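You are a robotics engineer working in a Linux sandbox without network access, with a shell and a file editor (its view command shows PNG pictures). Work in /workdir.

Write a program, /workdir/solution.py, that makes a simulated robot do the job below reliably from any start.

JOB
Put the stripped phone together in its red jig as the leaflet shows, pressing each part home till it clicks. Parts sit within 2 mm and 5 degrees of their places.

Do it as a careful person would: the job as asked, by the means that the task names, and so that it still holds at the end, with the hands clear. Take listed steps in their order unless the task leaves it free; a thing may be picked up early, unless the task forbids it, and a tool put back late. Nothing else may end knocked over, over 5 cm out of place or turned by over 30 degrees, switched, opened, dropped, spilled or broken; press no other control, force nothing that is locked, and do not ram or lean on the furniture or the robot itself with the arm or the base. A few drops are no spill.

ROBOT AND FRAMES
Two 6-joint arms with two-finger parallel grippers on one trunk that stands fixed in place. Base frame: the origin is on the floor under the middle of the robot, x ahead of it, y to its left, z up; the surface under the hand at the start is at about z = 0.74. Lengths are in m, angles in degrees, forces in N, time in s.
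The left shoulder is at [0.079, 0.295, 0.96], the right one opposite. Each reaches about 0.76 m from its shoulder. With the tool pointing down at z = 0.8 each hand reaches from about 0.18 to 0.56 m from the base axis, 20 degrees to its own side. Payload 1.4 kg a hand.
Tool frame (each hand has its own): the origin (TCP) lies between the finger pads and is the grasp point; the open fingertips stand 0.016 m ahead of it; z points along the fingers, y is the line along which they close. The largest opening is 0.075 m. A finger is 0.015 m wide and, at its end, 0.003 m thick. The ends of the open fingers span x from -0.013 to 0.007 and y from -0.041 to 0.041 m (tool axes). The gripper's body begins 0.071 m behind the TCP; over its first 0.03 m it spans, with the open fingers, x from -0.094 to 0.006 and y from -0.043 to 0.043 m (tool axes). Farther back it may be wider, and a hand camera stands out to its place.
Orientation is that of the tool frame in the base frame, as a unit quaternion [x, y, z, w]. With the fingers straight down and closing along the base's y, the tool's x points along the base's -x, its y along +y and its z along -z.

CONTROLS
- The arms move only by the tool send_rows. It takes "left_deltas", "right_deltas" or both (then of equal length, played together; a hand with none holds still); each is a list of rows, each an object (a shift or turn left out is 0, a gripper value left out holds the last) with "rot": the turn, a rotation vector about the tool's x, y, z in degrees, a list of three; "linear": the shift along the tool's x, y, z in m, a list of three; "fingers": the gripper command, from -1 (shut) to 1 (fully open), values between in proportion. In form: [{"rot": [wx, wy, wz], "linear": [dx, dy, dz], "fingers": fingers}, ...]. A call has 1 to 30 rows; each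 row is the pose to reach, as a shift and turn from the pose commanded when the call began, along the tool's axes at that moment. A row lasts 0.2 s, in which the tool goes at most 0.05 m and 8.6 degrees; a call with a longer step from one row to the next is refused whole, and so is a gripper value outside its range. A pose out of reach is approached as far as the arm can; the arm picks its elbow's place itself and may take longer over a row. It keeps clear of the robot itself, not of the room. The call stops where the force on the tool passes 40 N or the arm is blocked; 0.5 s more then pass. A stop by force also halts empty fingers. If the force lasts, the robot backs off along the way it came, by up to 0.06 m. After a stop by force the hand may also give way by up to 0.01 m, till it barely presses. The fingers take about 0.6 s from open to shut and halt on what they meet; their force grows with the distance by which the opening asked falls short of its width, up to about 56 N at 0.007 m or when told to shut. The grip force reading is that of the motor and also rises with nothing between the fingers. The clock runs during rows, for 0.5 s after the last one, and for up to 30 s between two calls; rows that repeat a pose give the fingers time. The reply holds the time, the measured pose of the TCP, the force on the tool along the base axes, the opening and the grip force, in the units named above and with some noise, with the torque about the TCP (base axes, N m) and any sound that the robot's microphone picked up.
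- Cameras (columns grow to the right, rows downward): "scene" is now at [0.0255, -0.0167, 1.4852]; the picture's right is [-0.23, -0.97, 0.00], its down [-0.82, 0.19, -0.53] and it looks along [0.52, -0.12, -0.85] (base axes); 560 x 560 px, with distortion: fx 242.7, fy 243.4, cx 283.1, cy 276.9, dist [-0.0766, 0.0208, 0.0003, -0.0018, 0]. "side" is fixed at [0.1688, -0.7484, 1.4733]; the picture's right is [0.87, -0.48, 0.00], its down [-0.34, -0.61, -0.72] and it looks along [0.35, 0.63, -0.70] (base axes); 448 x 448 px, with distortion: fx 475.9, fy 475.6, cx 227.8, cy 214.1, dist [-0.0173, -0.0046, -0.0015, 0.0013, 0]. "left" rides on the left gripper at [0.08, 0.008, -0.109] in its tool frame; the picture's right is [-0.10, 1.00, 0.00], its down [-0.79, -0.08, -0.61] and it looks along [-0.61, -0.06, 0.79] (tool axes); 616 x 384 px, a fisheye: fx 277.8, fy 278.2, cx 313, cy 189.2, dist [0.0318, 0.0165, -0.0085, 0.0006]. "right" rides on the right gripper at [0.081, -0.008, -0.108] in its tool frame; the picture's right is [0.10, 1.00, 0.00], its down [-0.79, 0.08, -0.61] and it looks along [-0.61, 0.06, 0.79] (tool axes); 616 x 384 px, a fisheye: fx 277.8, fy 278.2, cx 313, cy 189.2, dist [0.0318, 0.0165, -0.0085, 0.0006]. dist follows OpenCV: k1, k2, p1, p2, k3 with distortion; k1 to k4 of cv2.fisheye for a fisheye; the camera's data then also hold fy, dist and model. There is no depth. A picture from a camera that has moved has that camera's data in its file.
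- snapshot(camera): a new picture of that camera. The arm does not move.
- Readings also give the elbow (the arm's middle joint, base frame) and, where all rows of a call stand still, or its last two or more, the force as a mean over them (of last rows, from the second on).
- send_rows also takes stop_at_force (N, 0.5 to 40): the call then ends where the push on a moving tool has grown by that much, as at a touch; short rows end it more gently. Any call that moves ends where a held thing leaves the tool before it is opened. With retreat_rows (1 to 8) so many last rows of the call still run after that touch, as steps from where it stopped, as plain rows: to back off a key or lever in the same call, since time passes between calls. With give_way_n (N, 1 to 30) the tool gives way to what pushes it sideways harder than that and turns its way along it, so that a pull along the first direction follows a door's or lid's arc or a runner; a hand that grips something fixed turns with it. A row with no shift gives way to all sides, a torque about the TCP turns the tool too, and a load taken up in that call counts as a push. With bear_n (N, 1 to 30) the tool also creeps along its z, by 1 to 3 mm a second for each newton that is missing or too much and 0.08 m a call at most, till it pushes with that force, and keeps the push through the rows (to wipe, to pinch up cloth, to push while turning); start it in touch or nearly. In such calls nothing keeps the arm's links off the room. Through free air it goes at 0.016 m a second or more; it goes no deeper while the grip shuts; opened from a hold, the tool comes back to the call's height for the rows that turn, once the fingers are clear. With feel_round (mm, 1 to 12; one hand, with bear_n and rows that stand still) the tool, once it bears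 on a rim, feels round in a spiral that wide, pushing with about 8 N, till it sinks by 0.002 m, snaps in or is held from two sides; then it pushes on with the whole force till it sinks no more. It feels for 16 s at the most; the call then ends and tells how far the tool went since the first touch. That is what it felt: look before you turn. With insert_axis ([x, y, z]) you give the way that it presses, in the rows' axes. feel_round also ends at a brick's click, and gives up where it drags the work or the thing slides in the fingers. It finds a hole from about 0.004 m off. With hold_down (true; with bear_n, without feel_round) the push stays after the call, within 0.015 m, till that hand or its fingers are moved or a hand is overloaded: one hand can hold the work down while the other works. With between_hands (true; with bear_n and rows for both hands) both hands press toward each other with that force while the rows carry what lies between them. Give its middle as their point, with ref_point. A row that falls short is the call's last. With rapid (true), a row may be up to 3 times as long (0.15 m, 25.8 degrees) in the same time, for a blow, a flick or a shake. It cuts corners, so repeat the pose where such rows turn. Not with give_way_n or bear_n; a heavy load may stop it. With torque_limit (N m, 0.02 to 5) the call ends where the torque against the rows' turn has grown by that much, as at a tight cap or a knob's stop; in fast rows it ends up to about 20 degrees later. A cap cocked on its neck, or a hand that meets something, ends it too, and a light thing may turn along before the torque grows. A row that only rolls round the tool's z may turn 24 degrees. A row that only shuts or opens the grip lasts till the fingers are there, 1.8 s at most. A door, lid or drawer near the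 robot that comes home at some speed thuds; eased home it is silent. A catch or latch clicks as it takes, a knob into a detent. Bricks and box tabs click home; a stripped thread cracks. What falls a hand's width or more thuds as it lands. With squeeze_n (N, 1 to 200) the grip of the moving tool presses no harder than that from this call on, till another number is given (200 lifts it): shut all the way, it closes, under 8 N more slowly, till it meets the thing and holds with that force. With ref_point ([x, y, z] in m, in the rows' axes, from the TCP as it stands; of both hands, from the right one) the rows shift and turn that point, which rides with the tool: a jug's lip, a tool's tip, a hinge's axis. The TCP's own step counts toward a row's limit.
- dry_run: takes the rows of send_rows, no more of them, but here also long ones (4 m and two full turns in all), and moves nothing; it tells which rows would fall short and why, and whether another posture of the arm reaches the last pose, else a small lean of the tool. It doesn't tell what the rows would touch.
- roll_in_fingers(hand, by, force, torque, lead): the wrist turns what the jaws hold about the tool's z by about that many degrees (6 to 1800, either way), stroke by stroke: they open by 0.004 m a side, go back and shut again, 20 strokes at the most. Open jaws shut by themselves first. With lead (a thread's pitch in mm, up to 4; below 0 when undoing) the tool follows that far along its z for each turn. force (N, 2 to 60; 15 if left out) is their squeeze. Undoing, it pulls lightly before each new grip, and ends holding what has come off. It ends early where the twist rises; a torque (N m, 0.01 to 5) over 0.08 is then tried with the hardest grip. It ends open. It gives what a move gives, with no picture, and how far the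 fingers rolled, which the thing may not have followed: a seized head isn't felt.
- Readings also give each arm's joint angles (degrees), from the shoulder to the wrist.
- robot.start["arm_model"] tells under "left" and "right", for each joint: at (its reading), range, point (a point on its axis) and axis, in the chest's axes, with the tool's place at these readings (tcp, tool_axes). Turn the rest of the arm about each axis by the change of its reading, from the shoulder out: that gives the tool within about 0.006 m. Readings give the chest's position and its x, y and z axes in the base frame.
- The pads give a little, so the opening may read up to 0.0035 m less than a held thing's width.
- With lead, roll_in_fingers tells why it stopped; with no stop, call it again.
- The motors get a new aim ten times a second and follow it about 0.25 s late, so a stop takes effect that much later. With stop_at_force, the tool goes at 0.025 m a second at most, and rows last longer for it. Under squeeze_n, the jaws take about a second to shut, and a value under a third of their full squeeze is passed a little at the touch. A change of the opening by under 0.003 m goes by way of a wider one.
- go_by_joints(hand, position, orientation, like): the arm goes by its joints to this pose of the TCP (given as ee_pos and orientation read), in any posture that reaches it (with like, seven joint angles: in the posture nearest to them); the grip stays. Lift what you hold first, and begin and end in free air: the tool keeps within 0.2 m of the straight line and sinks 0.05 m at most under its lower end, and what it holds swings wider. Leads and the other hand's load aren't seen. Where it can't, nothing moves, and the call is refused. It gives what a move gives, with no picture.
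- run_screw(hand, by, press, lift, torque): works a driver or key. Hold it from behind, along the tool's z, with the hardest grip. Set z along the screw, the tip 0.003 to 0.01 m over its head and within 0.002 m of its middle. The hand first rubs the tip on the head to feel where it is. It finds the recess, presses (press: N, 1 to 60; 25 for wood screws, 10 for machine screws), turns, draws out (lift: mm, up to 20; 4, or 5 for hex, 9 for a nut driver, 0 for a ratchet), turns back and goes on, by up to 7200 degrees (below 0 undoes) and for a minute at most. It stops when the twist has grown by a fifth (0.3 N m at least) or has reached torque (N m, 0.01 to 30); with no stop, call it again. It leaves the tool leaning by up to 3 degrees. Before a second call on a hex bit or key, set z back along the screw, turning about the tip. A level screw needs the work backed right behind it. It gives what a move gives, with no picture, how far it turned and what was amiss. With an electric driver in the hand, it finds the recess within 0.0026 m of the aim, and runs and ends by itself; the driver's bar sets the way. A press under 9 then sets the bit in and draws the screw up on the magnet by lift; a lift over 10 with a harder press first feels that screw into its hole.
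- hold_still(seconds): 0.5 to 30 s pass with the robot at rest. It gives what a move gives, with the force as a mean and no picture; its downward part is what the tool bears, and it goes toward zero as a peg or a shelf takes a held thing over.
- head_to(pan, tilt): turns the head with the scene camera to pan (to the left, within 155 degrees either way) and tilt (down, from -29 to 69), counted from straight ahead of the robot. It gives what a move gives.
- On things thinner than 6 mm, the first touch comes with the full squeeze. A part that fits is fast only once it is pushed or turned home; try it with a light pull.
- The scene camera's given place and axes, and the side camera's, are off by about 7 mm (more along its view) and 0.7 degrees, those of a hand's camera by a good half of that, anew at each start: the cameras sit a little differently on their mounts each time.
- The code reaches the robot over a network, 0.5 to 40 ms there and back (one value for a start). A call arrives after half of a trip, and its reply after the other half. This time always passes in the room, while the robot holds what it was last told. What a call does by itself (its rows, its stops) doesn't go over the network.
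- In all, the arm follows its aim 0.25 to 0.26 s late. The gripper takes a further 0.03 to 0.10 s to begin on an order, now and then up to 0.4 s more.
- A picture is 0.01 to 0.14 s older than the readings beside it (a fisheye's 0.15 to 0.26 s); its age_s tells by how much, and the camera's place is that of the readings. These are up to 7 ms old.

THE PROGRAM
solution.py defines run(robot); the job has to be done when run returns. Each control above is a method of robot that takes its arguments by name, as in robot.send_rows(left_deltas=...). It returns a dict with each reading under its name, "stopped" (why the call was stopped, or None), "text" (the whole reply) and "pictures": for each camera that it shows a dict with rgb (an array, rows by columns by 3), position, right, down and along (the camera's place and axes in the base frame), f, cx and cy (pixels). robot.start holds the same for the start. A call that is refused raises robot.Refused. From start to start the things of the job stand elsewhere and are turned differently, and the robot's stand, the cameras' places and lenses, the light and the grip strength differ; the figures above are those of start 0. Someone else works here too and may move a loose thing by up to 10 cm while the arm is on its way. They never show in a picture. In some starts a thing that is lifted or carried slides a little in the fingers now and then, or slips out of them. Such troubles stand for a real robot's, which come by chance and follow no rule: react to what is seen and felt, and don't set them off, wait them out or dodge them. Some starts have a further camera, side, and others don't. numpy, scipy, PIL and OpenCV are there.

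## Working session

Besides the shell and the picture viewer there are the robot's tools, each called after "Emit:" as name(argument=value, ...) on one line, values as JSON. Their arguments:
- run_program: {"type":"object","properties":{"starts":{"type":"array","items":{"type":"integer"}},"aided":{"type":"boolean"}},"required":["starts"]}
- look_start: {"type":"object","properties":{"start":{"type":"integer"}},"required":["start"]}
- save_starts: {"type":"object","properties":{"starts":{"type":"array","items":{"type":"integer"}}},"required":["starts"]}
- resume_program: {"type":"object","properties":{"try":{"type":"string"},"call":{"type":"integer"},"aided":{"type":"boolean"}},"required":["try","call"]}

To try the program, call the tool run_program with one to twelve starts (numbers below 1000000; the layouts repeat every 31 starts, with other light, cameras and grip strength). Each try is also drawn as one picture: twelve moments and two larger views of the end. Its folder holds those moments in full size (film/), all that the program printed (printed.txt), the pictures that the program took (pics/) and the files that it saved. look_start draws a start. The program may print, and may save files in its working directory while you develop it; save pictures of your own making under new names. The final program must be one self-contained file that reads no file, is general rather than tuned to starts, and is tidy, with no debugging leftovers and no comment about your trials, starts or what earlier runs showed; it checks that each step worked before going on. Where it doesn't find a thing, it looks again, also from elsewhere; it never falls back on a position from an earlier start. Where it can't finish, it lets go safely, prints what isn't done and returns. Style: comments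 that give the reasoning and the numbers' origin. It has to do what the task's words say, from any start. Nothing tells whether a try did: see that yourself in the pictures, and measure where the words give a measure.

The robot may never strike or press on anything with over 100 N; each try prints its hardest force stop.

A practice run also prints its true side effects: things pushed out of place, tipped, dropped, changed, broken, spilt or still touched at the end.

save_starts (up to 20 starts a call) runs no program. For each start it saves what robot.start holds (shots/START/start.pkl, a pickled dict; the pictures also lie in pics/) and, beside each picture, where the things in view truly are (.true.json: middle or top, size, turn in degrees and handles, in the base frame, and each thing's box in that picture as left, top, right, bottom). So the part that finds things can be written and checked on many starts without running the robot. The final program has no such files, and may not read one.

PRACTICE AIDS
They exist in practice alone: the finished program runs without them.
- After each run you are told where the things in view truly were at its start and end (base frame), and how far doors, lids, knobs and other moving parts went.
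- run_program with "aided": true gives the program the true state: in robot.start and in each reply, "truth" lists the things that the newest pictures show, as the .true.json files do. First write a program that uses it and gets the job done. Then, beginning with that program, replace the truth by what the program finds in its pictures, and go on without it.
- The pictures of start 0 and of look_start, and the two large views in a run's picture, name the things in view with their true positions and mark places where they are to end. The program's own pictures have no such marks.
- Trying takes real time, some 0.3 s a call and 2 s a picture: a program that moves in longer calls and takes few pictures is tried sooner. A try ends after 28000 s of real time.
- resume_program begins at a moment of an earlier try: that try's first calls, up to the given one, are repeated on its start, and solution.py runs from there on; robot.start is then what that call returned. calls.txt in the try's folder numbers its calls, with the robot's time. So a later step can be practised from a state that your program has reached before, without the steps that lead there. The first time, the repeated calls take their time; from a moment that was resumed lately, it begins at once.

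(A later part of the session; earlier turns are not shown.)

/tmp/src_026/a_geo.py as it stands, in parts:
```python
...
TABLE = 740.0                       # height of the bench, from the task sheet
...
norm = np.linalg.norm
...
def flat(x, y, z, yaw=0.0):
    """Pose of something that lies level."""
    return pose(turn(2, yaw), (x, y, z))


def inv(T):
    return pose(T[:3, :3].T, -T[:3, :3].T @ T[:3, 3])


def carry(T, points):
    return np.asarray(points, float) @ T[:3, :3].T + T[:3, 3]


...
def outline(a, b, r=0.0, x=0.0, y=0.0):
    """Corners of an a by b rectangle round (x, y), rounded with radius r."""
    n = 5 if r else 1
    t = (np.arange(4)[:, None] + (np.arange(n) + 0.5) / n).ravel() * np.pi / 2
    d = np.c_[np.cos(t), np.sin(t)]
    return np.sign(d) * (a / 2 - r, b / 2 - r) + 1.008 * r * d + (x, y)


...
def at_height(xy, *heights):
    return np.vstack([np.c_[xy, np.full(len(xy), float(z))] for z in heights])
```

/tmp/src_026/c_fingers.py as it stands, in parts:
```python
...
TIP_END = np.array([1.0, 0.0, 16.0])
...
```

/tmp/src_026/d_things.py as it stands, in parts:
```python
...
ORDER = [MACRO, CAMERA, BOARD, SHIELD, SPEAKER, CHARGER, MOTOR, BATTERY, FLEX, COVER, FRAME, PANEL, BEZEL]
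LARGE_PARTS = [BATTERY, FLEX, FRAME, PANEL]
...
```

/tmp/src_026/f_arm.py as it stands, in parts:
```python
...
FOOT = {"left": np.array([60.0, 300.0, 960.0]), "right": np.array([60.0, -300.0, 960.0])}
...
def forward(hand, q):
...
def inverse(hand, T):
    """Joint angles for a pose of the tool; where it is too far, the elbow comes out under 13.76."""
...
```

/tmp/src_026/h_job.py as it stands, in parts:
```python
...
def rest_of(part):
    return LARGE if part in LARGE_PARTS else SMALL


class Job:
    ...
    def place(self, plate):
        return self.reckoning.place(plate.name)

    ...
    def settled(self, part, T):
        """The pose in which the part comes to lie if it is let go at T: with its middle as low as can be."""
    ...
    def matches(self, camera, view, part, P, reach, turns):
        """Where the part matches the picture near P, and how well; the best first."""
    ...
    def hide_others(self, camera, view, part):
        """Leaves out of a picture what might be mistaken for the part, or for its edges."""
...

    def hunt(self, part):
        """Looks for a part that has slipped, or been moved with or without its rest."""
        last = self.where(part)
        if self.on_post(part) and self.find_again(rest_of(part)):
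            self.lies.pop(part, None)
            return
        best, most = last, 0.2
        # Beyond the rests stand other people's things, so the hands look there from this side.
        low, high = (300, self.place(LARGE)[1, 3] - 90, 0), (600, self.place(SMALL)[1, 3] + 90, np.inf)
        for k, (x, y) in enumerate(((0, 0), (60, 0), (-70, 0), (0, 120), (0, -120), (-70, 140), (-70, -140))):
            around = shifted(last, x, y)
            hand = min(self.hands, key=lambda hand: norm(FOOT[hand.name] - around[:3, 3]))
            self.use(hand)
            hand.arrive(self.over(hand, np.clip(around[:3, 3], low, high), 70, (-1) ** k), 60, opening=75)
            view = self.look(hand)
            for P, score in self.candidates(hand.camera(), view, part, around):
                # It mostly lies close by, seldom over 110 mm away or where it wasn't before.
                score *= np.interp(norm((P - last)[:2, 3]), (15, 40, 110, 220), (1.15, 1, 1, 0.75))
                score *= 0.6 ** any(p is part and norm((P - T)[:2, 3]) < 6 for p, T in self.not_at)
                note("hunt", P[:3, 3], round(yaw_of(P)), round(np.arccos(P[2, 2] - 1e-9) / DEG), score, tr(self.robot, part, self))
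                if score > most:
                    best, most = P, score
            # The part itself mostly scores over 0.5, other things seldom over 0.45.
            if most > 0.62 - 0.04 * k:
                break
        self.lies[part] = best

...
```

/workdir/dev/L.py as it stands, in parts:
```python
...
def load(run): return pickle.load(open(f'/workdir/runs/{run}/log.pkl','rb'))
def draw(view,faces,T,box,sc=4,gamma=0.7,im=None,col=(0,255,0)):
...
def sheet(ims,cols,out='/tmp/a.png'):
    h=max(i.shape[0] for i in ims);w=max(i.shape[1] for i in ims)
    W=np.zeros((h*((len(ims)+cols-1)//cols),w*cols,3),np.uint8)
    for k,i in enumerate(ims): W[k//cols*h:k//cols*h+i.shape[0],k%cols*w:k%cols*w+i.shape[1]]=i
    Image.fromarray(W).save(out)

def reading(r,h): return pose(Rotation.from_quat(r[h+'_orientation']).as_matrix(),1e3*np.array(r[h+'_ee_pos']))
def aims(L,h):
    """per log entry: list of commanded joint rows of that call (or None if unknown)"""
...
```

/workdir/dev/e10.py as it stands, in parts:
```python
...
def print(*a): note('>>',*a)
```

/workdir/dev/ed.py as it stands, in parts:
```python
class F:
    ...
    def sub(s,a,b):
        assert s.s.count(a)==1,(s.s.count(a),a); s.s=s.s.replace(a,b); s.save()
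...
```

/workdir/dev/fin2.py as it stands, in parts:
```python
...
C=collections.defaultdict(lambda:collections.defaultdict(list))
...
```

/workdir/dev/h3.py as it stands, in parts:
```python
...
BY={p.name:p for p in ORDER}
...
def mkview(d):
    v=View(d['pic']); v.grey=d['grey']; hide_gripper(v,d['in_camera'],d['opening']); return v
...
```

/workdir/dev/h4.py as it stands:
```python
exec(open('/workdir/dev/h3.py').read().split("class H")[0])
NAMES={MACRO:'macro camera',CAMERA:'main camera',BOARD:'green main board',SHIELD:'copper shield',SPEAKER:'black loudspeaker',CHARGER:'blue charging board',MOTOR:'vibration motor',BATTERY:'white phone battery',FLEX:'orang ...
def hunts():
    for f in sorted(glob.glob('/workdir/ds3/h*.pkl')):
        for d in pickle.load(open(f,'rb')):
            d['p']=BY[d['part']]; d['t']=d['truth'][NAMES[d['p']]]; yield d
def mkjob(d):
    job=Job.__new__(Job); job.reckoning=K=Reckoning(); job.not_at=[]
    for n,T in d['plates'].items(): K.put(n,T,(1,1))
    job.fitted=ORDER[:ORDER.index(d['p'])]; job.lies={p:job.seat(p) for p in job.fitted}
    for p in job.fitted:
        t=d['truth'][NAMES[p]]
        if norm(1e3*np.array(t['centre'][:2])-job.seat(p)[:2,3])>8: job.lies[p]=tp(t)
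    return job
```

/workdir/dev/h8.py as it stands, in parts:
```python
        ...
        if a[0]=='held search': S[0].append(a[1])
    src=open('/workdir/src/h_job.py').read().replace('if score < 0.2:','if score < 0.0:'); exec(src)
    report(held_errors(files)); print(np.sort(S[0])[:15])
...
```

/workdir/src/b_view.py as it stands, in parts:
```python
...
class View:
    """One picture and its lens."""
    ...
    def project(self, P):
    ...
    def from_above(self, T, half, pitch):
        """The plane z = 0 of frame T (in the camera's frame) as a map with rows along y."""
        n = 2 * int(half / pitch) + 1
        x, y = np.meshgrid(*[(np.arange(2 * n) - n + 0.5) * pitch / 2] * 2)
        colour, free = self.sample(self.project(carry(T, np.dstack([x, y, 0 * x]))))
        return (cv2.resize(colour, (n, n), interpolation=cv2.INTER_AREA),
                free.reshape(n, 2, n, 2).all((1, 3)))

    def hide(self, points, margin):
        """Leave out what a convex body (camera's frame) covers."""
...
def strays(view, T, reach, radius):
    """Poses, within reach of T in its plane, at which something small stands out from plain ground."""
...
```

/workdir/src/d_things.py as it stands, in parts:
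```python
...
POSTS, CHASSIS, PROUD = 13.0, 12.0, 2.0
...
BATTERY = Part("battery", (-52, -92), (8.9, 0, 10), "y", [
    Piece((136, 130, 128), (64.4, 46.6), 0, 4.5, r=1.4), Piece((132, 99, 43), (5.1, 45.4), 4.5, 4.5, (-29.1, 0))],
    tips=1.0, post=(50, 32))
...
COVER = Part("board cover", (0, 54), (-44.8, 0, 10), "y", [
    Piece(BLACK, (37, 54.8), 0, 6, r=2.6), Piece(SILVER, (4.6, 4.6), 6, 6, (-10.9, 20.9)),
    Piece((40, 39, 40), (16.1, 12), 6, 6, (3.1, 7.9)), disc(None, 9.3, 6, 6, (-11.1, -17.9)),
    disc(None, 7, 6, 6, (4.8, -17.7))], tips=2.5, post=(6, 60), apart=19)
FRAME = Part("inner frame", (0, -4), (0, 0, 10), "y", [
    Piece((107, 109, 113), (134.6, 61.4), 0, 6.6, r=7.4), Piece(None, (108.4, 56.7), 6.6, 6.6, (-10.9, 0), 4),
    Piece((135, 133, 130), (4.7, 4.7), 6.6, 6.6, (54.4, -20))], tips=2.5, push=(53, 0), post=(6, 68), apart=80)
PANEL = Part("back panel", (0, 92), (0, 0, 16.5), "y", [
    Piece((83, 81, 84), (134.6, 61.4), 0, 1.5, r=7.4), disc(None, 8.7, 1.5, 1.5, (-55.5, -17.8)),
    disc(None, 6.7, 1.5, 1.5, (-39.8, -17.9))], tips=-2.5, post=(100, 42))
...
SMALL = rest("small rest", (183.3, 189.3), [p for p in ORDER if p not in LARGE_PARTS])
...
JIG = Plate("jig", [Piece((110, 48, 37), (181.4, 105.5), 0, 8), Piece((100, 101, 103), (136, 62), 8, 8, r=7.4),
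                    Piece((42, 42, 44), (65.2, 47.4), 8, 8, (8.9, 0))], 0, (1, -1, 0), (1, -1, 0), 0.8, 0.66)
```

View /tmp/a.png

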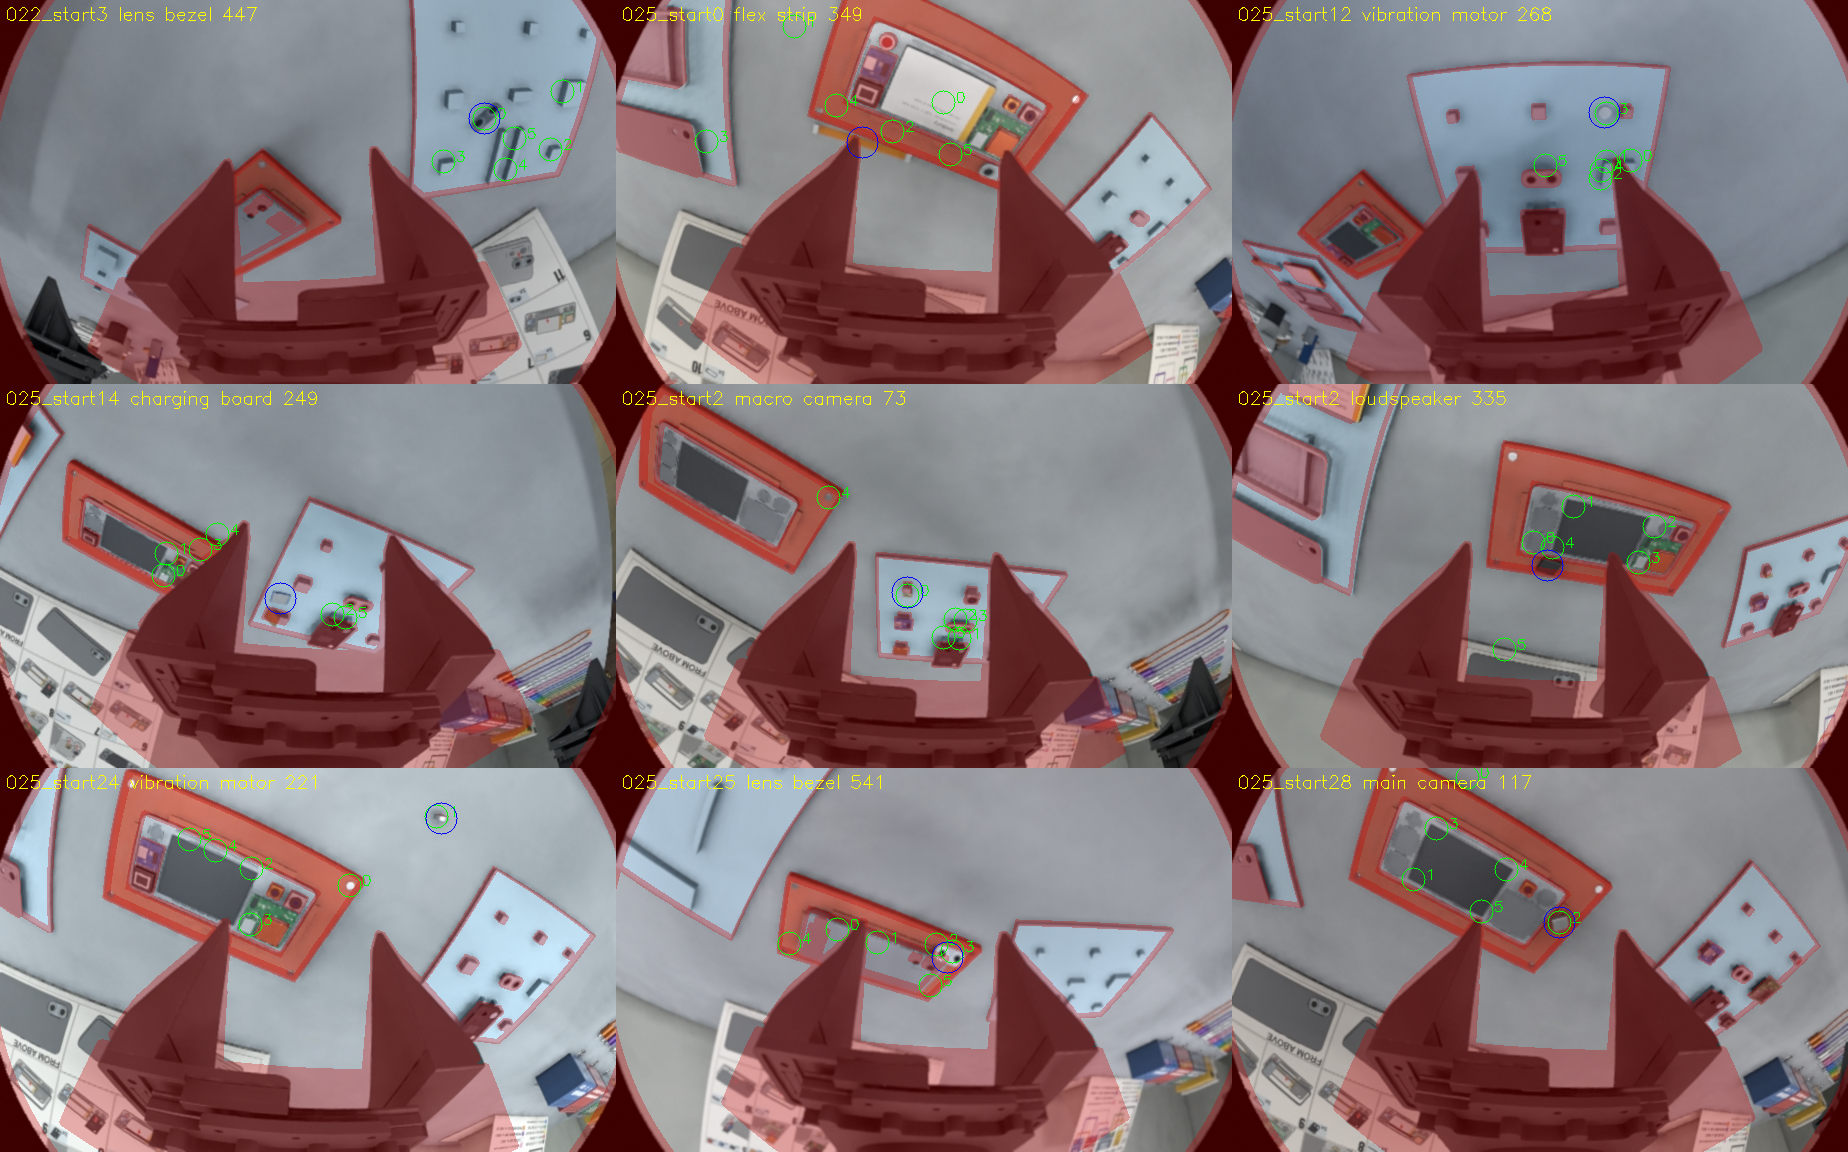

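```bash
cd /workdir; export OMP_NUM_THREADS=1 OPENBLAS_NUM_THREADS=1; cat > dev/u6.py <<'E'
exec(open('/workdir/dev/L.py').read()); import os
for d in sorted(glob.glob('/workdir/runs/025*')):
    run=os.path.basename(d); L=load(run); A={h:aims(L,h) for h in FOOT}
    for i,(t,r,c) in enumerate(L):
        if r.get('stopped')=='FAKE drop':
            h='left' if 'left_deltas' in c[1] else 'right'; rows=A[h][i][1]
            if not rows: continue
            z=lambda q: carry(forward(h,q),TIP_END)[2]
            q=inverse(h,reading(r,h)); z0=carry(reading(L[i-1][1],h),TIP_END)[2]
            print(run[4:],h,len(rows),'start %.0f'%z0,'aims',np.array([z(a)-z0 for a in rows[-4:]]).round(),'read %.0f'%(z(q)-z0),'dq',(rows[-1]-rows[-2])[:4].round(1),'q-aim',(q-rows[-1])[:4].round(1))
E
python3 dev/u6.py
```

```text
start0 right 8 start 740 aims [52. 52. 52. 52.] read 53 dq [-2.   3.2 -5.7  2.4] q-aim [ 0.3 -0.5  0.5 -0.6]
start0 left 10 start 750 aims [42. 41. 40. 39.] read 42 dq [-2.5  1.2 -2.   0.9] q-aim [ 0.3 -0.6  0.2 -0.2]
start0 left 11 start 750 aims [38. 36. 34. 33.] read 38 dq [-4.1  0.4 -0.4  0.2] q-aim [-0.2 -0.9  0.5 -0.3]
start0 left 6 start 750 aims [42. 42. 41. 40.] read 46 dq [-2.5  1.3 -2.1  1. ] q-aim [ 0.4 -1.2  0.6 -0.3]
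start0 right 19 start 751 aims [65. 64. 59. 54.] read 51 dq [ 0.4  0.6  0.2 -0.3] q-aim [-0.1  0.2 -0.  -0. ]
start0 right 19 start 741 aims [51. 52. 52. 52.] read 55 dq [-0.4  1.2 -2.2  0.9] q-aim [ 0.1 -0.7  0.7 -0.6]
start12 left 16 start 753 aims [30. 28. 25. 25.] read 32 dq [-0. -0.  0. -0.] q-aim [ 0.2 -1.1  0.6  0.1]
start12 right 11 start 740 aims [51. 51. 51. 51.] read 55 dq [-0.1  1.2 -2.1  0.8] q-aim [ 0.1 -0.4 -0.2  0.2]
start12 left 8 start 751 aims [43. 42. 41. 40.] read 46 dq [-2.2  0.7 -1.1  0.5] q-aim [ 0.4 -0.6 -0.2 -0.2]
start12 right 9 start 755 aims [39. 39. 38. 38.] read 42 dq [ 3.8  0.8 -1.5  0.5] q-aim [-0.2 -1.1  1.2 -0.4]
start12 right 13 start 754 aims [39. 39. 39. 40.] read 42 dq [ 2.9  1.1 -2.   0.8] q-aim [ 0.  -0.7  0.7 -0.7]
start12 right 12 start 753 aims [60. 60. 59. 59.] read 55 dq [ 4.2 -1.9  3.6 -1.6] q-aim [ 0.   0.8 -0.5  0.5]
start14 right 22 start 752 aims [25. 15. 15. -2.] read 5 dq [ 0.4  1.8  1.7 -1.3] q-aim [ 0.  -1.2  0.2 -0.1]
start14 right 10 start 752 aims [61. 59. 58. 56.] read 50 dq [ 0.2 -2.9  5.7 -2.4] q-aim [-0.2  1.1 -0.7  0.5]
start14 right 17 start 749 aims [60. 61. 61. 62.] read 65 dq [-0.6  1.4 -2.9  0.9] q-aim [ 0.3 -0.7  0.4  0. ]
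start14 right 10 start 747 aims [49. 50. 51. 52.] read 55 dq [-1.   1.3 -3.1 -0.2] q-aim [ 0.1 -0.8  0.8  0.1]
start14 right 17 start 758 aims [52. 52. 52. 52.] read 55 dq [ 0. -0.  0. -0.] q-aim [-0.1 -0.5  0.2 -0.5]
start14 left 12 start 748 aims [46. 45. 36. 29.] read 36 dq [-0.4  1.1 -0.4 -1.4] q-aim [ 0.2 -0.9  0.1  0.2]
start19 left 9 start 753 aims [38. 34. 31. 29.] read 32 dq [-1.8  0.7 -0.8  0.4] q-aim [ 0.2 -0.4  0.1 -0.1]
start19 right 19 start 741 aims [53. 53. 53. 53.] read 57 dq [-0.2  0.6 -1.   0.4] q-aim [ 0.3 -0.3 -0.3  0.4]
start19 left 18 start 754 aims [45. 44. 43. 36.] read 31 dq [-0.8  0.5  0.7 -0. ] q-aim [ 0.2  0.7 -0.1 -0.1]
start19 left 16 start 753 aims [22. 22.  0. -4.] read 4 dq [ 0.1  0.3  0.4 -0.5] q-aim [-0.2 -0.7 -0.6  0.3]
start19 right 16 start 756 aims [43. 43. 43. 23.] read 32 dq [ 0.4  1.8  1.7 -1.3] q-aim [-0.4 -0.9 -0.3  0.4]
start19 left 13 start 752 aims [31. 29. 29. 25.] read 29 dq [-0.4  0.4 -0.2 -1.4] q-aim [ 0.5 -0.5  0.3  0.4]
start2 right 9 start 758 aims [61. 60. 58. 56.] read 49 dq [ 0.2 -2.5  4.9 -1.9] q-aim [-0.2  1.3 -0.9  0.8]
start2 left 22 start 749 aims [32. 27. 22. 22.] read 26 dq [-0.  0. -0.  0.] q-aim [ 0.3 -0.2 -0.3  1.1]
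start2 right 19 start 740 aims [54. 54. 54. 31.] read 40 dq [ 0.4  1.8  1.7 -1.3] q-aim [-0.1 -0.9 -0.3  0.1]
start2 right 7 start 740 aims [54. 54. 54. 54.] read 56 dq [-2.7  1.9 -3.4  1.5] q-aim [ 0.1 -0.5  0.3 -0.2]
start2 right 8 start 755 aims [41. 41. 40. 40.] read 44 dq [ 4.   2.2 -3.7  1.6] q-aim [-0.3 -0.6  0.3 -0.4]
start2 right 16 start 758 aims [64. 64. 64. 64.] read 57 dq [ 1.4 -0.6  1.1 -0.6] q-aim [-0.2  1.  -0.4  0.4]
start24 left 18 start 752 aims [32. 28. 25. 25.] read 30 dq [0. 0. 0. 0.] q-aim [ 0.3 -0.8  0.6  0.3]
start24 left 21 start 751 aims [25.  4. -0. -4.] read 4 dq [ 0.1  0.3  0.4 -0.5] q-aim [-0.1 -1.5  0.7 -0.4]
start24 right 8 start 740 aims [52. 51. 51. 50.] read 54 dq [-4.3  1.5 -2.6  0.9] q-aim [ 0.2 -1.1  0.9 -0.5]
start24 right 17 start 752 aims [42. 42. 42. 42.] read 46 dq [0. 0. 0. 0.] q-aim [-0.5 -0.8  0.3  0. ]
start24 right 13 start 752 aims [58. 57. 56. 56.] read 52 dq [ 2.5 -1.4  2.7 -1.2] q-aim [-0.1  1.4 -1.5  1. ]
start25 left 12 start 753 aims [47. 45. 42. 32.] read 36 dq [-0.4  1.4 -0.4 -1.5] q-aim [ 0.4 -0.5  0.2  0.1]
start25 left 6 start 754 aims [45. 58. 65. 63.] read 56 dq [-1.4 -1.5  3.1 -1.3] q-aim [ 0.2  1.  -0.6  0.5]
start25 right 23 start 742 aims [55. 55. 55. 31.] read 41 dq [ 0.4  1.8  1.7 -1.3] q-aim [ 0.1 -0.9 -0.5  0.5]
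start25 left 15 start 755 aims [41. 31. 22. 22.] read 28 dq [-0. -0.  0.  0.] q-aim [ 0.4 -0.9  0.   1. ]
start25 left 9 start 750 aims [38. 36. 33. 31.] read 33 dq [-3.6  2.4 -4.   1.9] q-aim [ 0.4 -0.7  0.8 -0.6]
start25 right 9 start 753 aims [45. 46. 46. 47.] read 42 dq [ 3.2  0.1 -0.1 -0.4] q-aim [-0.3  0.6 -0.3  0.1]
start25 right 19 start 742 aims [63. 64. 64. 64.] read 69 dq [-0.2  0.3 -0.6  0.2] q-aim [ 0.4 -0.7  0.6 -0.4]
start28 right 8 start 741 aims [53. 52. 52. 51.] read 55 dq [-2.4  2.6 -4.8  2. ] q-aim [ 0.3 -1.   0.9 -0.3]
start28 right 24 start 740 aims [48. 48. 48. 48.] read 51 dq [ 0.  0. -0.  0.] q-aim [ 0.1 -0.6  0.4  0.1]
start28 right 23 start 740 aims [52. 52. 52. 52.] read 56 dq [-0.1  0.6 -1.1  0.5] q-aim [ 0.4 -0.9  0.7 -0.4]
start28 left 17 start 752 aims [  1.  -3.  -6. -10.] read -3 dq [ 0.1  0.3  0.4 -0.5] q-aim [-0.3 -0.7 -0.5  0.5]
start28 left 12 start 751 aims [36. 35. 35. 34.] read 36 dq [-2.6  3.2 -5.6  2.4] q-aim [ 0.3 -1.4  2.  -1.4]
start28 right 15 start 754 aims [57. 57. 57. 57.] read 51 dq [ 3.4 -1.4  2.7 -2.3] q-aim [-0.5  1.3 -1.   0.8]
start4 right 6 start 741 aims [52. 52. 52. 52.] read 49 dq [-0.1  0.4 -0.7  0.3] q-aim [ 0.   0.2  0.4 -0.1]
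start4 left 7 start 749 aims [42. 41. 40. 38.] read 40 dq [-4.5  2.5 -4.1  1.9] q-aim [ 0.1 -1.2  1.7 -0.8]
start4 left 11 start 750 aims [55. 55. 54. 52.] read 47 dq [-2.4 -0.5  1.2  0.9] q-aim [ 0.2  0.6 -0.1 -0.3]
start4 left 7 start 751 aims [50. 57. 54. 50.] read 45 dq [-4.4 -0.9  2.6 -1.6] q-aim [ 0.4  0.9 -0.4  0.3]
start4 left 6 start 749 aims [42. 42. 41. 40.] read 42 dq [-1.7  2.1 -3.4  1.5] q-aim [ 0.4 -0.7  0.8 -0.4]
start4 right 24 start 740 aims [51. 51. 51. 51.] read 54 dq [-0.   0.4 -0.7  0.3] q-aim [ 0.3 -0.6  0.4 -0.1]
start4 right 9 start 749 aims [43. 43. 43. 43.] read 47 dq [ 3.7  1.7 -3.3  2.2] q-aim [-0.2 -0.8  0.8 -0.3]
start4 right 6 start 740 aims [52. 52. 52. 52.] read 52 dq [ 0.1  0.6 -1.   0.5] q-aim [-0.2 -0.3  0.6 -0.3]
start9 right 18 start 761 aims [44. 42. 40. 39.] read 36 dq [ 1.2 -1.8  3.2 -0.6] q-aim [-0.5  0.4 -0.1  0.3]
start9 right 12 start 756 aims [54. 51. 49. 46.] read 41 dq [-0.1 -3.2  6.1 -2.8] q-aim [ 0.2  1.  -0.5  0. ]
start9 left 10 start 755 aims [33. 30. 29. 26.] read 30 dq [-0.4  0.3 -0.2 -1.5] q-aim [ 0.1 -1.2  1.5 -0.5]
start9 right 6 start 755 aims [39. 39. 39. 39.] read 39 dq [ 5.   1.7 -2.7  0.8] q-aim [-0.4 -0.   0.2 -0.6]
start9 right 14 start 757 aims [38. 37. 37. 37.] read 38 dq [ 2.   0.4 -0.8  0.2] q-aim [-0.3 -0.3  0.3 -0.4]
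start9 right 9 start 741 aims [51. 51. 51. 51.] read 55 dq [-2.3  0.9 -1.5  0.5] q-aim [ 0.3 -1.3  1.4 -0.7]
start9 right 12 start 740 aims [57. 58. 58. 58.] read 61 dq [ 0. -0.  0.  0.] q-aim [ 0.3 -0.6  0.4 -0.4]
```

```bash
cd /workdir; export OMP_NUM_THREADS=1 OPENBLAS_NUM_THREADS=1; cat > dev/u7.py <<'E'
__name__='x'; exec(open('/workdir/dev/u4.py').read())
ims=[]
for run,i,what in (('022_start3',458,'S'),('025_start12',268,'S'),('025_start28',117,'J'),('025_start24',221,'J')):
    d=next(d for d in pickle.load(open(f'/workdir/ds3/h{run}.pkl','rb')) if d['i']==i); v=View(d['pic']); C=inv(d['camera'])
    if what=='S':
        T=C@d['plates']['small rest']; u=v.project(T[:3,3]).round().astype(int); box=(max(u[0]-140,0),max(u[1]-125,0),min(u[0]+140,616),min(u[1]+125,384))
        ims.append(draw(v,[carry(post,at_height(outline(*p.post),-8.7,0)) for p in ORDER if p not in LARGE_PARTS for post in p.posts],T,box,3))
    else:
        col,free=v.from_above(C@d['plates']['jig']@flat(0,0,8),100,0.25); im=col.clip(0,255).astype(np.uint8)[130:-130]
        for x in range(-100,101,10): cv2.line(im,(400+4*x,0),(400+4*x,12),(0,255,0)); 
        for x in (-83,83):
            for y in (-45,45): cv2.circle(im,(400+4*x,270+4*y),16,(0,255,0))
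        ims.append(im)
sheet(ims,2)
E
python3 dev/u7.py
```

```text
(no output)
```

View /tmp/a.png

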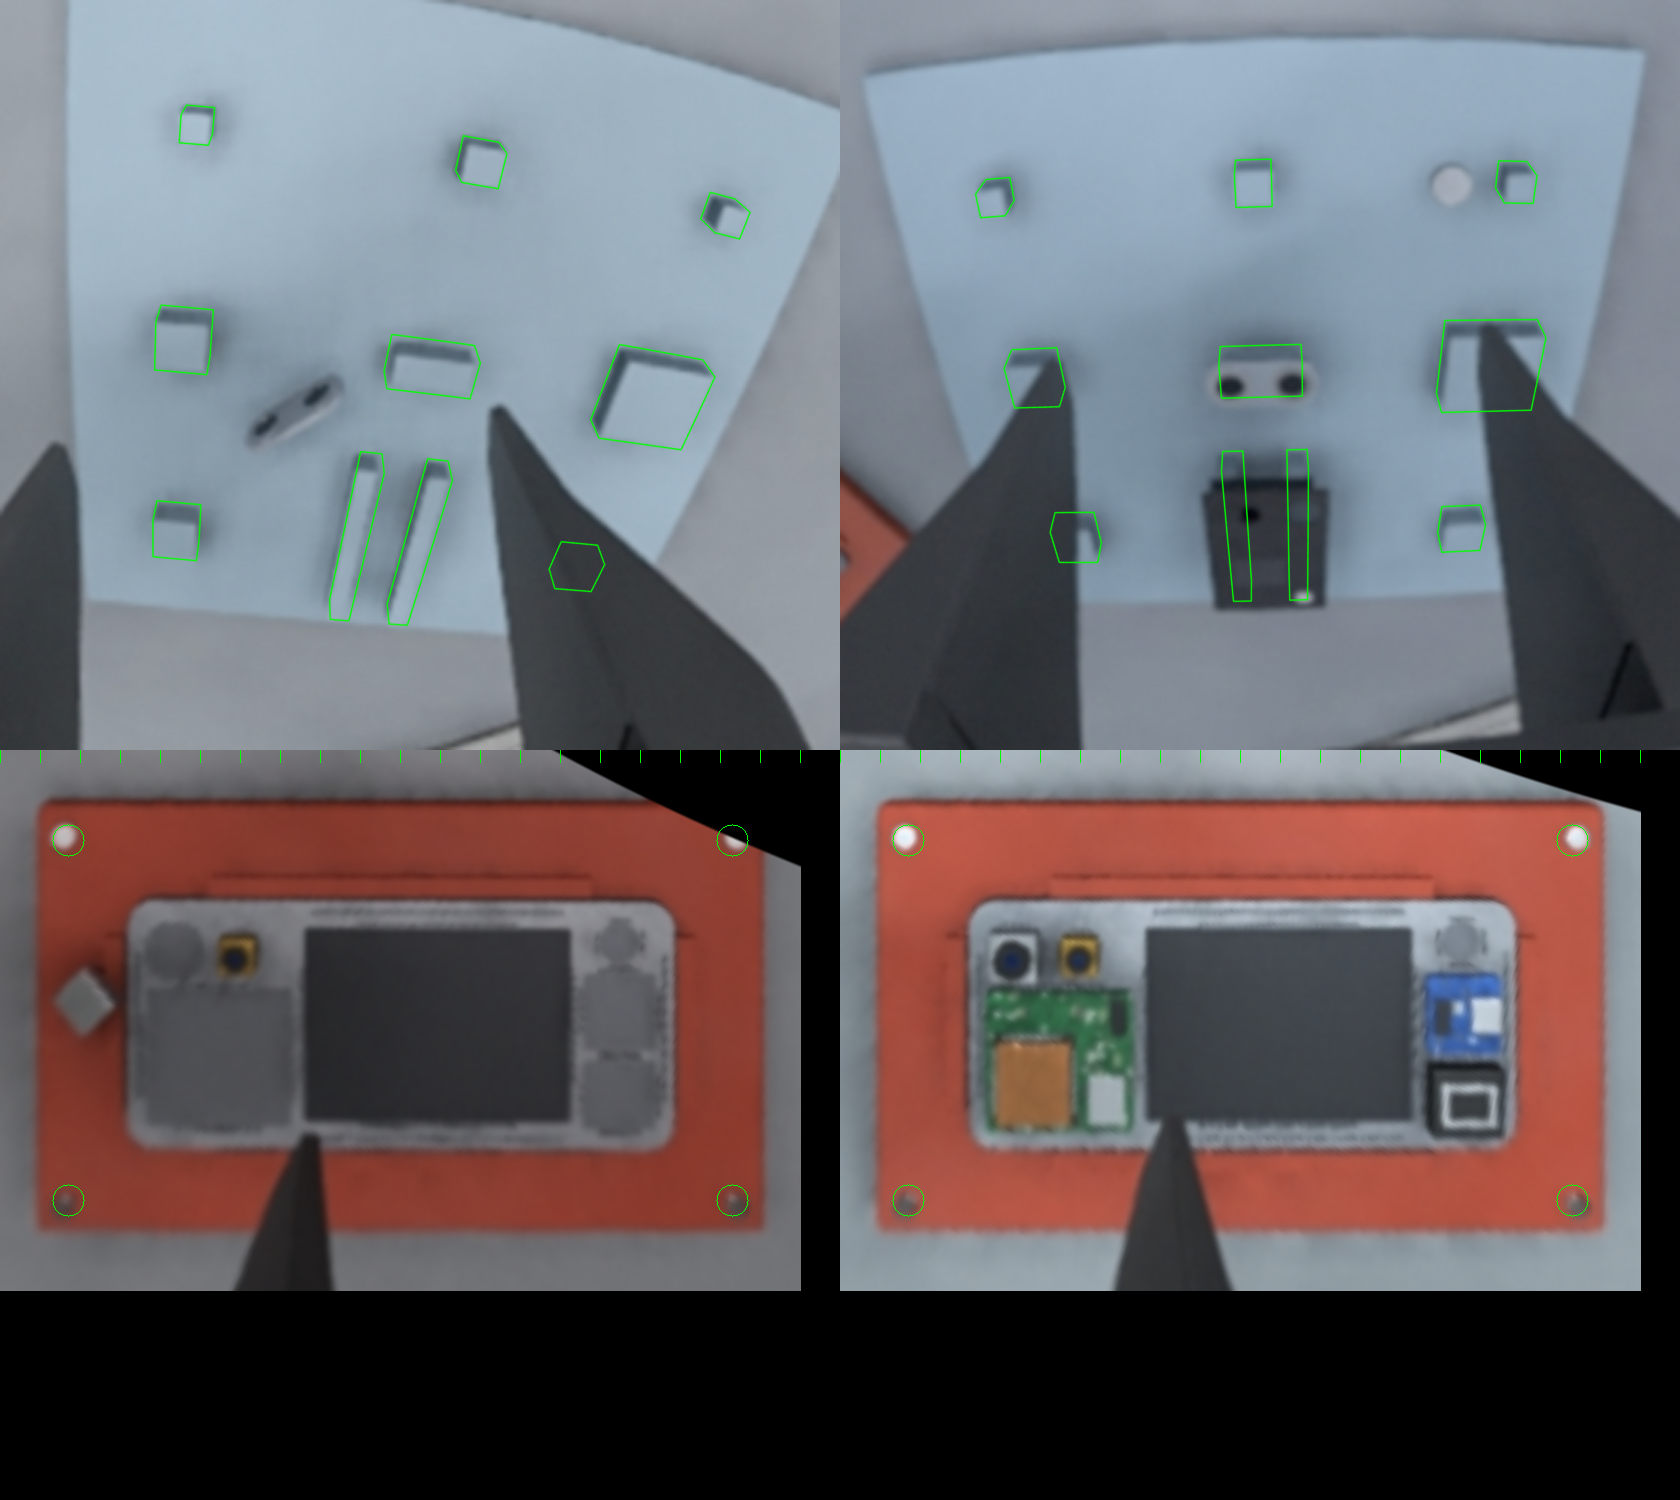

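```bash
cd /workdir; export OMP_NUM_THREADS=1 OPENBLAS_NUM_THREADS=1; cat > dev/u8.py <<'E'
# first hunt after each drop: views, start and stop of the carry
exec(open('/workdir/dev/h4.py').read())
out=[]
for f in sorted(glob.glob('/workdir/ds3/h*.pkl')):
    D=pickle.load(open(f,'rb'))
    if not D: continue
    L=load(D[0]['run'])
    stops=[i for i,(t,r,c) in enumerate(L) if c and c[0]=='send_rows' and ('FAKE' in (r['stopped'] or '') or 'left the tool' in (r['stopped'] or ''))]
    for i in stops:
        t,r,c=L[i]; h='left' if 'left_deltas' in c[1] else 'right'
        a,b=carry(reading(L[i-1][1],h),TIP_END),carry(reading(r,h),TIP_END)
        k=next((k for k,d in enumerate(D) if i<d['i']<i+14),None)
        if k is None: continue
        V=[D[k]]
        for d in D[k+1:k+7]:
            if d['first']: break
            V.append(d)
        p=BY[V[0]['part']]; t=V[0]['truth'][NAMES[p]]; c=1e3*np.array(t['centre'])
        u=(b-a)[:2]; s=np.clip((c-a)[:2]@u/(u@u+1e-9),0,1)
        print(D[0]['run'],i,p.name,'tilt',t['tilt'],'len %.0f'%norm(u),'from stop %.0f'%norm((c-b)[:2]),'from way %.0f'%norm((c-a)[:2]-s*u),len(V),flush=True)
        out.append(dict(a=a,b=b,views=V))
    del L
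pickle.dump(out,open('/workdir/ds3/first.pk','wb'))
E
python3 dev/u8.py
```

```text
022_start3 435 lens bezel tilt 90 len 176 from stop 144 from way 14 1
025_start0 34 macro camera tilt 0 len 81 from stop 52 from way 0 4
025_start0 62 macro camera tilt 0 len 0 from stop 10 from way 10 2
025_start0 106 main camera tilt 0 len 65 from stop 43 from way 4 1
025_start0 139 main board tilt 0 len 220 from stop 140 from way 9 1
025_start0 181 copper shield tilt 0 len 148 from stop 6 from way 6 1
025_start0 278 vibration motor tilt 0 len 38 from stop 40 from way 19 1
025_start0 341 flex strip tilt 180 len 344 from stop 81 from way 60 4
025_start0 388 board cover tilt 16 len 141 from stop 20 from way 5 1
025_start12 27 macro camera tilt 0 len 185 from stop 31 from way 16 7
025_start12 82 main camera tilt 0 len 36 from stop 18 from way 2 1
025_start12 261 vibration motor tilt 180 len 64 from stop 56 from way 10 7
025_start12 414 battery tilt 13 len 152 from stop 99 from way 11 1
025_start12 458 flex strip tilt 10 len 262 from stop 101 from way 26 1
025_start12 564 back panel tilt 6 len 237 from stop 115 from way 38 1
025_start14 31 macro camera tilt 0 len 128 from stop 5 from way 2 2
025_start14 242 charging board tilt 180 len 35 from stop 66 from way 32 7
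025_start14 523 board cover tilt 6 len 225 from stop 30 from way 11 2
025_start14 687 inner frame tilt 0 len 81 from stop 37 from way 5 1
025_start14 848 back panel tilt 1 len 317 from stop 26 from way 8 1
025_start14 922 lens bezel tilt 0 len 181 from stop 15 from way 3 1
025_start19 29 macro camera tilt 0 len 90 from stop 67 from way 4 7
025_start19 83 main camera tilt 0 len 96 from stop 26 from way 8 1
025_start19 150 copper shield tilt 0 len 248 from stop 47 from way 3 1
025_start19 215 charging board tilt 0 len 185 from stop 7 from way 2 1
025_start19 380 back panel tilt 0 len 222 from stop 35 from way 6 1
025_start19 408 lens bezel tilt 0 len 202 from stop 37 from way 5 1
025_start2 26 macro camera tilt 0 len 30 from stop 20 from way 9 7
025_start2 279 copper shield tilt 0 len 280 from stop 6 from way 6 1
025_start2 293 copper shield tilt 0 len 88 from stop 6 from way 2 1
025_start2 328 loudspeaker tilt 170 len 265 from stop 16 from way 16 7
025_start2 405 loudspeaker tilt 180 len 0 from stop 4 from way 4 7
025_start2 488 charging board tilt 0 len 57 from stop 49 from way 5 1
025_start2 565 flex strip tilt 0 len 98 from stop 77 from way 1 1
025_start2 664 back panel tilt 19 len 343 from stop 74 from way 33 1
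025_start24 81 main board tilt 0 len 253 from stop 19 from way 4 1
025_start24 147 loudspeaker tilt 0 len 283 from stop 14 from way 11 1
025_start24 214 vibration motor tilt 90 len 105 from stop 88 from way 2 7
025_start24 359 battery tilt 0 len 1 from stop 4 from way 4 1
025_start24 381 flex strip tilt 0 len 319 from stop 58 from way 27 1
025_start24 461 inner frame tilt 7 len 2 from stop 6 from way 6 1
025_start24 528 back panel tilt 4 len 261 from stop 96 from way 21 1
025_start25 27 macro camera tilt 0 len 150 from stop 31 from way 12 7
025_start25 145 copper shield tilt 0 len 24 from stop 27 from way 7 7
025_start25 245 loudspeaker tilt 0 len 264 from stop 2 from way 1 2
025_start25 282 charging board tilt 0 len 202 from stop 20 from way 19 1
025_start25 317 vibration motor tilt 0 len 143 from stop 102 from way 18 1
025_start25 349 battery tilt 14 len 155 from stop 115 from way 4 1
025_start25 534 lens bezel tilt 45 len 204 from stop 35 from way 6 1
025_start28 34 macro camera tilt 0 len 89 from stop 61 from way 1 7
025_start28 110 main camera tilt 170 len 106 from stop 9 from way 8 7
025_start28 281 copper shield tilt 8 len 157 from stop 25 from way 3 1
025_start28 379 charging board tilt 0 len 166 from stop 10 from way 9 1
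025_start28 418 vibration motor tilt 0 len 148 from stop 77 from way 20 1
025_start28 499 flex strip tilt 59 len 250 from stop 113 from way 32 7
025_start4 66 main camera tilt 0 len 8 from stop 3 from way 3 2
025_start4 99 main board tilt 0 len 82 from stop 80 from way 3 1
025_start4 135 copper shield tilt 0 len 112 from stop 74 from way 10 1
025_start4 213 charging board tilt 163 len 98 from stop 89 from way 37 7
025_start4 373 vibration motor tilt 90 len 28 from stop 20 from way 0 7
025_start4 643 inner frame tilt 2 len 182 from stop 13 from way 1 1
025_start4 691 back panel tilt 17 len 119 from stop 93 from way 22 1
025_start4 785 lens bezel tilt 0 len 11 from stop 6 from way 0 2
025_start9 80 main board tilt 0 len 196 from stop 6 from way 6 1
025_start9 111 copper shield tilt 0 len 216 from stop 53 from way 3 1
025_start9 196 charging board tilt 0 len 90 from stop 45 from way 12 1
025_start9 230 vibration motor tilt 90 len 127 from stop 44 from way 3 7
025_start9 376 battery tilt 0 len 69 from stop 61 from way 1 1
025_start9 409 flex strip tilt 5 len 296 from stop 90 from way 22 1
025_start9 490 board cover tilt 0 len 73 from stop 40 from way 7 1
025_start9 597 lens bezel tilt 25 len 131 from stop 42 from way 26 2
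025_start9 620 lens bezel tilt 5 len 3 from stop 6 from way 4 1
026_start37 196 charging board tilt 90 len 157 from stop 29 from way 9 7
026_start45 163 copper shield tilt 180 len 129 from stop 8 from way 4 1
```

```bash
cd /workdir; export OMP_NUM_THREADS=1 OPENBLAS_NUM_THREADS=1; python3 - <<'E'
exec(open('/workdir/dev/ed.py').read())
f=F('h_job.py')
f.sub('''    def hunt(self, part):''','''    def upset_candidates(self, camera, view, part, way):
        """Likewise on its back or on an edge, within 45 mm of the way along which it fell."""
        for other in ORDER:
            for post in other.posts:
                post = inv(camera) @ self.place(rest_of(other)) @ post
                view.hide(carry(post, at_height(outline(*other.post), SMALL.top - POSTS, 0)), 2)
        for screw in SCREWS:
            view.hide(carry(inv(camera) @ self.place(JIG), screw), 1)
        odd = strays(view, inv(camera) @ flat(*way.mean(0), TABLE + 6), np.ptp(way, axis=0).max() / 2 + 60, part.radius)
        odd = (camera @ T for T in odd)
        for T in islice((T for T in odd if norm(way - T[:2, 3], axis=1).min() < 45), 4):
            for shape in [part, part.on_back, *part.on_edges]:
                yield shape, *next(self.matches(camera, view, shape, self.settled(shape, T), part.radius / 2 + 4, 180))

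    def hunt(self, part):''')
open('/workdir/src/d_things.py','a').write('') 
f=F('d_things.py')
f.sub('''(1, -1, 0), (1, -1, 0), 0.8, 0.66)
''','''(1, -1, 0), (1, -1, 0), 0.8, 0.66)
SCREWS = [at_height(outline(7, 7, 3.5, x, y), 8, 9) for x, y in outline(168, 91)]
''')
E
cat > dev/u9.py <<'E'
exec(open('/workdir/dev/h4.py').read())
def nm(sh): return 'E' if sh.on_edge else 'B' if sh.upset else 'U'
half=int(sys.argv[1]); out=[]
for n,C in enumerate(pickle.load(open('/workdir/ds3/first.pk','rb'))):
    if n%2!=half: continue
    way=np.linspace(C['b'][:2],C['a'][:2],30)
    for k,d in enumerate(C['views'][:4]):
        p=d['p']=BY[d['part']]; t=d['truth'][NAMES[p]]; c=1e3*np.array(t['centre'])
        if p in (BATTERY,FRAME,PANEL,COVER): continue
        if t['tilt']<40 and k>0: continue
        job=mkjob(d); v=mkview(d); cam=d['camera']; job.hide_others(cam,v,p); t0=time.time()
        R=[(nm(sh),sc,norm(P[:2,3]-c[:2]),norm(way-P[:2,3],axis=1).min(),P) for sh,P,sc in job.upset_candidates(cam,v,p,way)]
        out.append((d['run'],d['i'],p.name,t['tilt'],k,R))
        best=lambda R,s:max([r[1] for r in R if r[0]==s],default=0)
        T=[r for r in R if r[2]<max(6,p.radius/3)]; Fa=sorted([r for r in R if r[2]>p.radius+3],key=lambda r:-r[1])
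        print('%-6s %-7s %3d v%d i%d'%(d['run'][2:3]+'_'+d['run'][9:],p.name[-7:],t['tilt'],k,d['i']),'true U%.2f B%.2f E%.2f'%tuple(best(T,s) for s in 'UBE'),'false',Fa and '%s%.2f d%.0f'%(Fa[0][0],Fa[0][1],Fa[0][3]),'%.0fs'%(time.time()-t0),flush=True)
pickle.dump(out,open(f'/tmp/u9_{half}.pk','wb'))
E
python3 dev/u9.py 0 > /tmp/u9_0.txt & python3 dev/u9.py 1 > /tmp/u9_1.txt; wait; cat /tmp/u9_?.txt | sort -k3,3n -s
```

```text
Still running in the background as job /tmp/bash_jobs.1000/a86568154ed6 (pid 10290).
```

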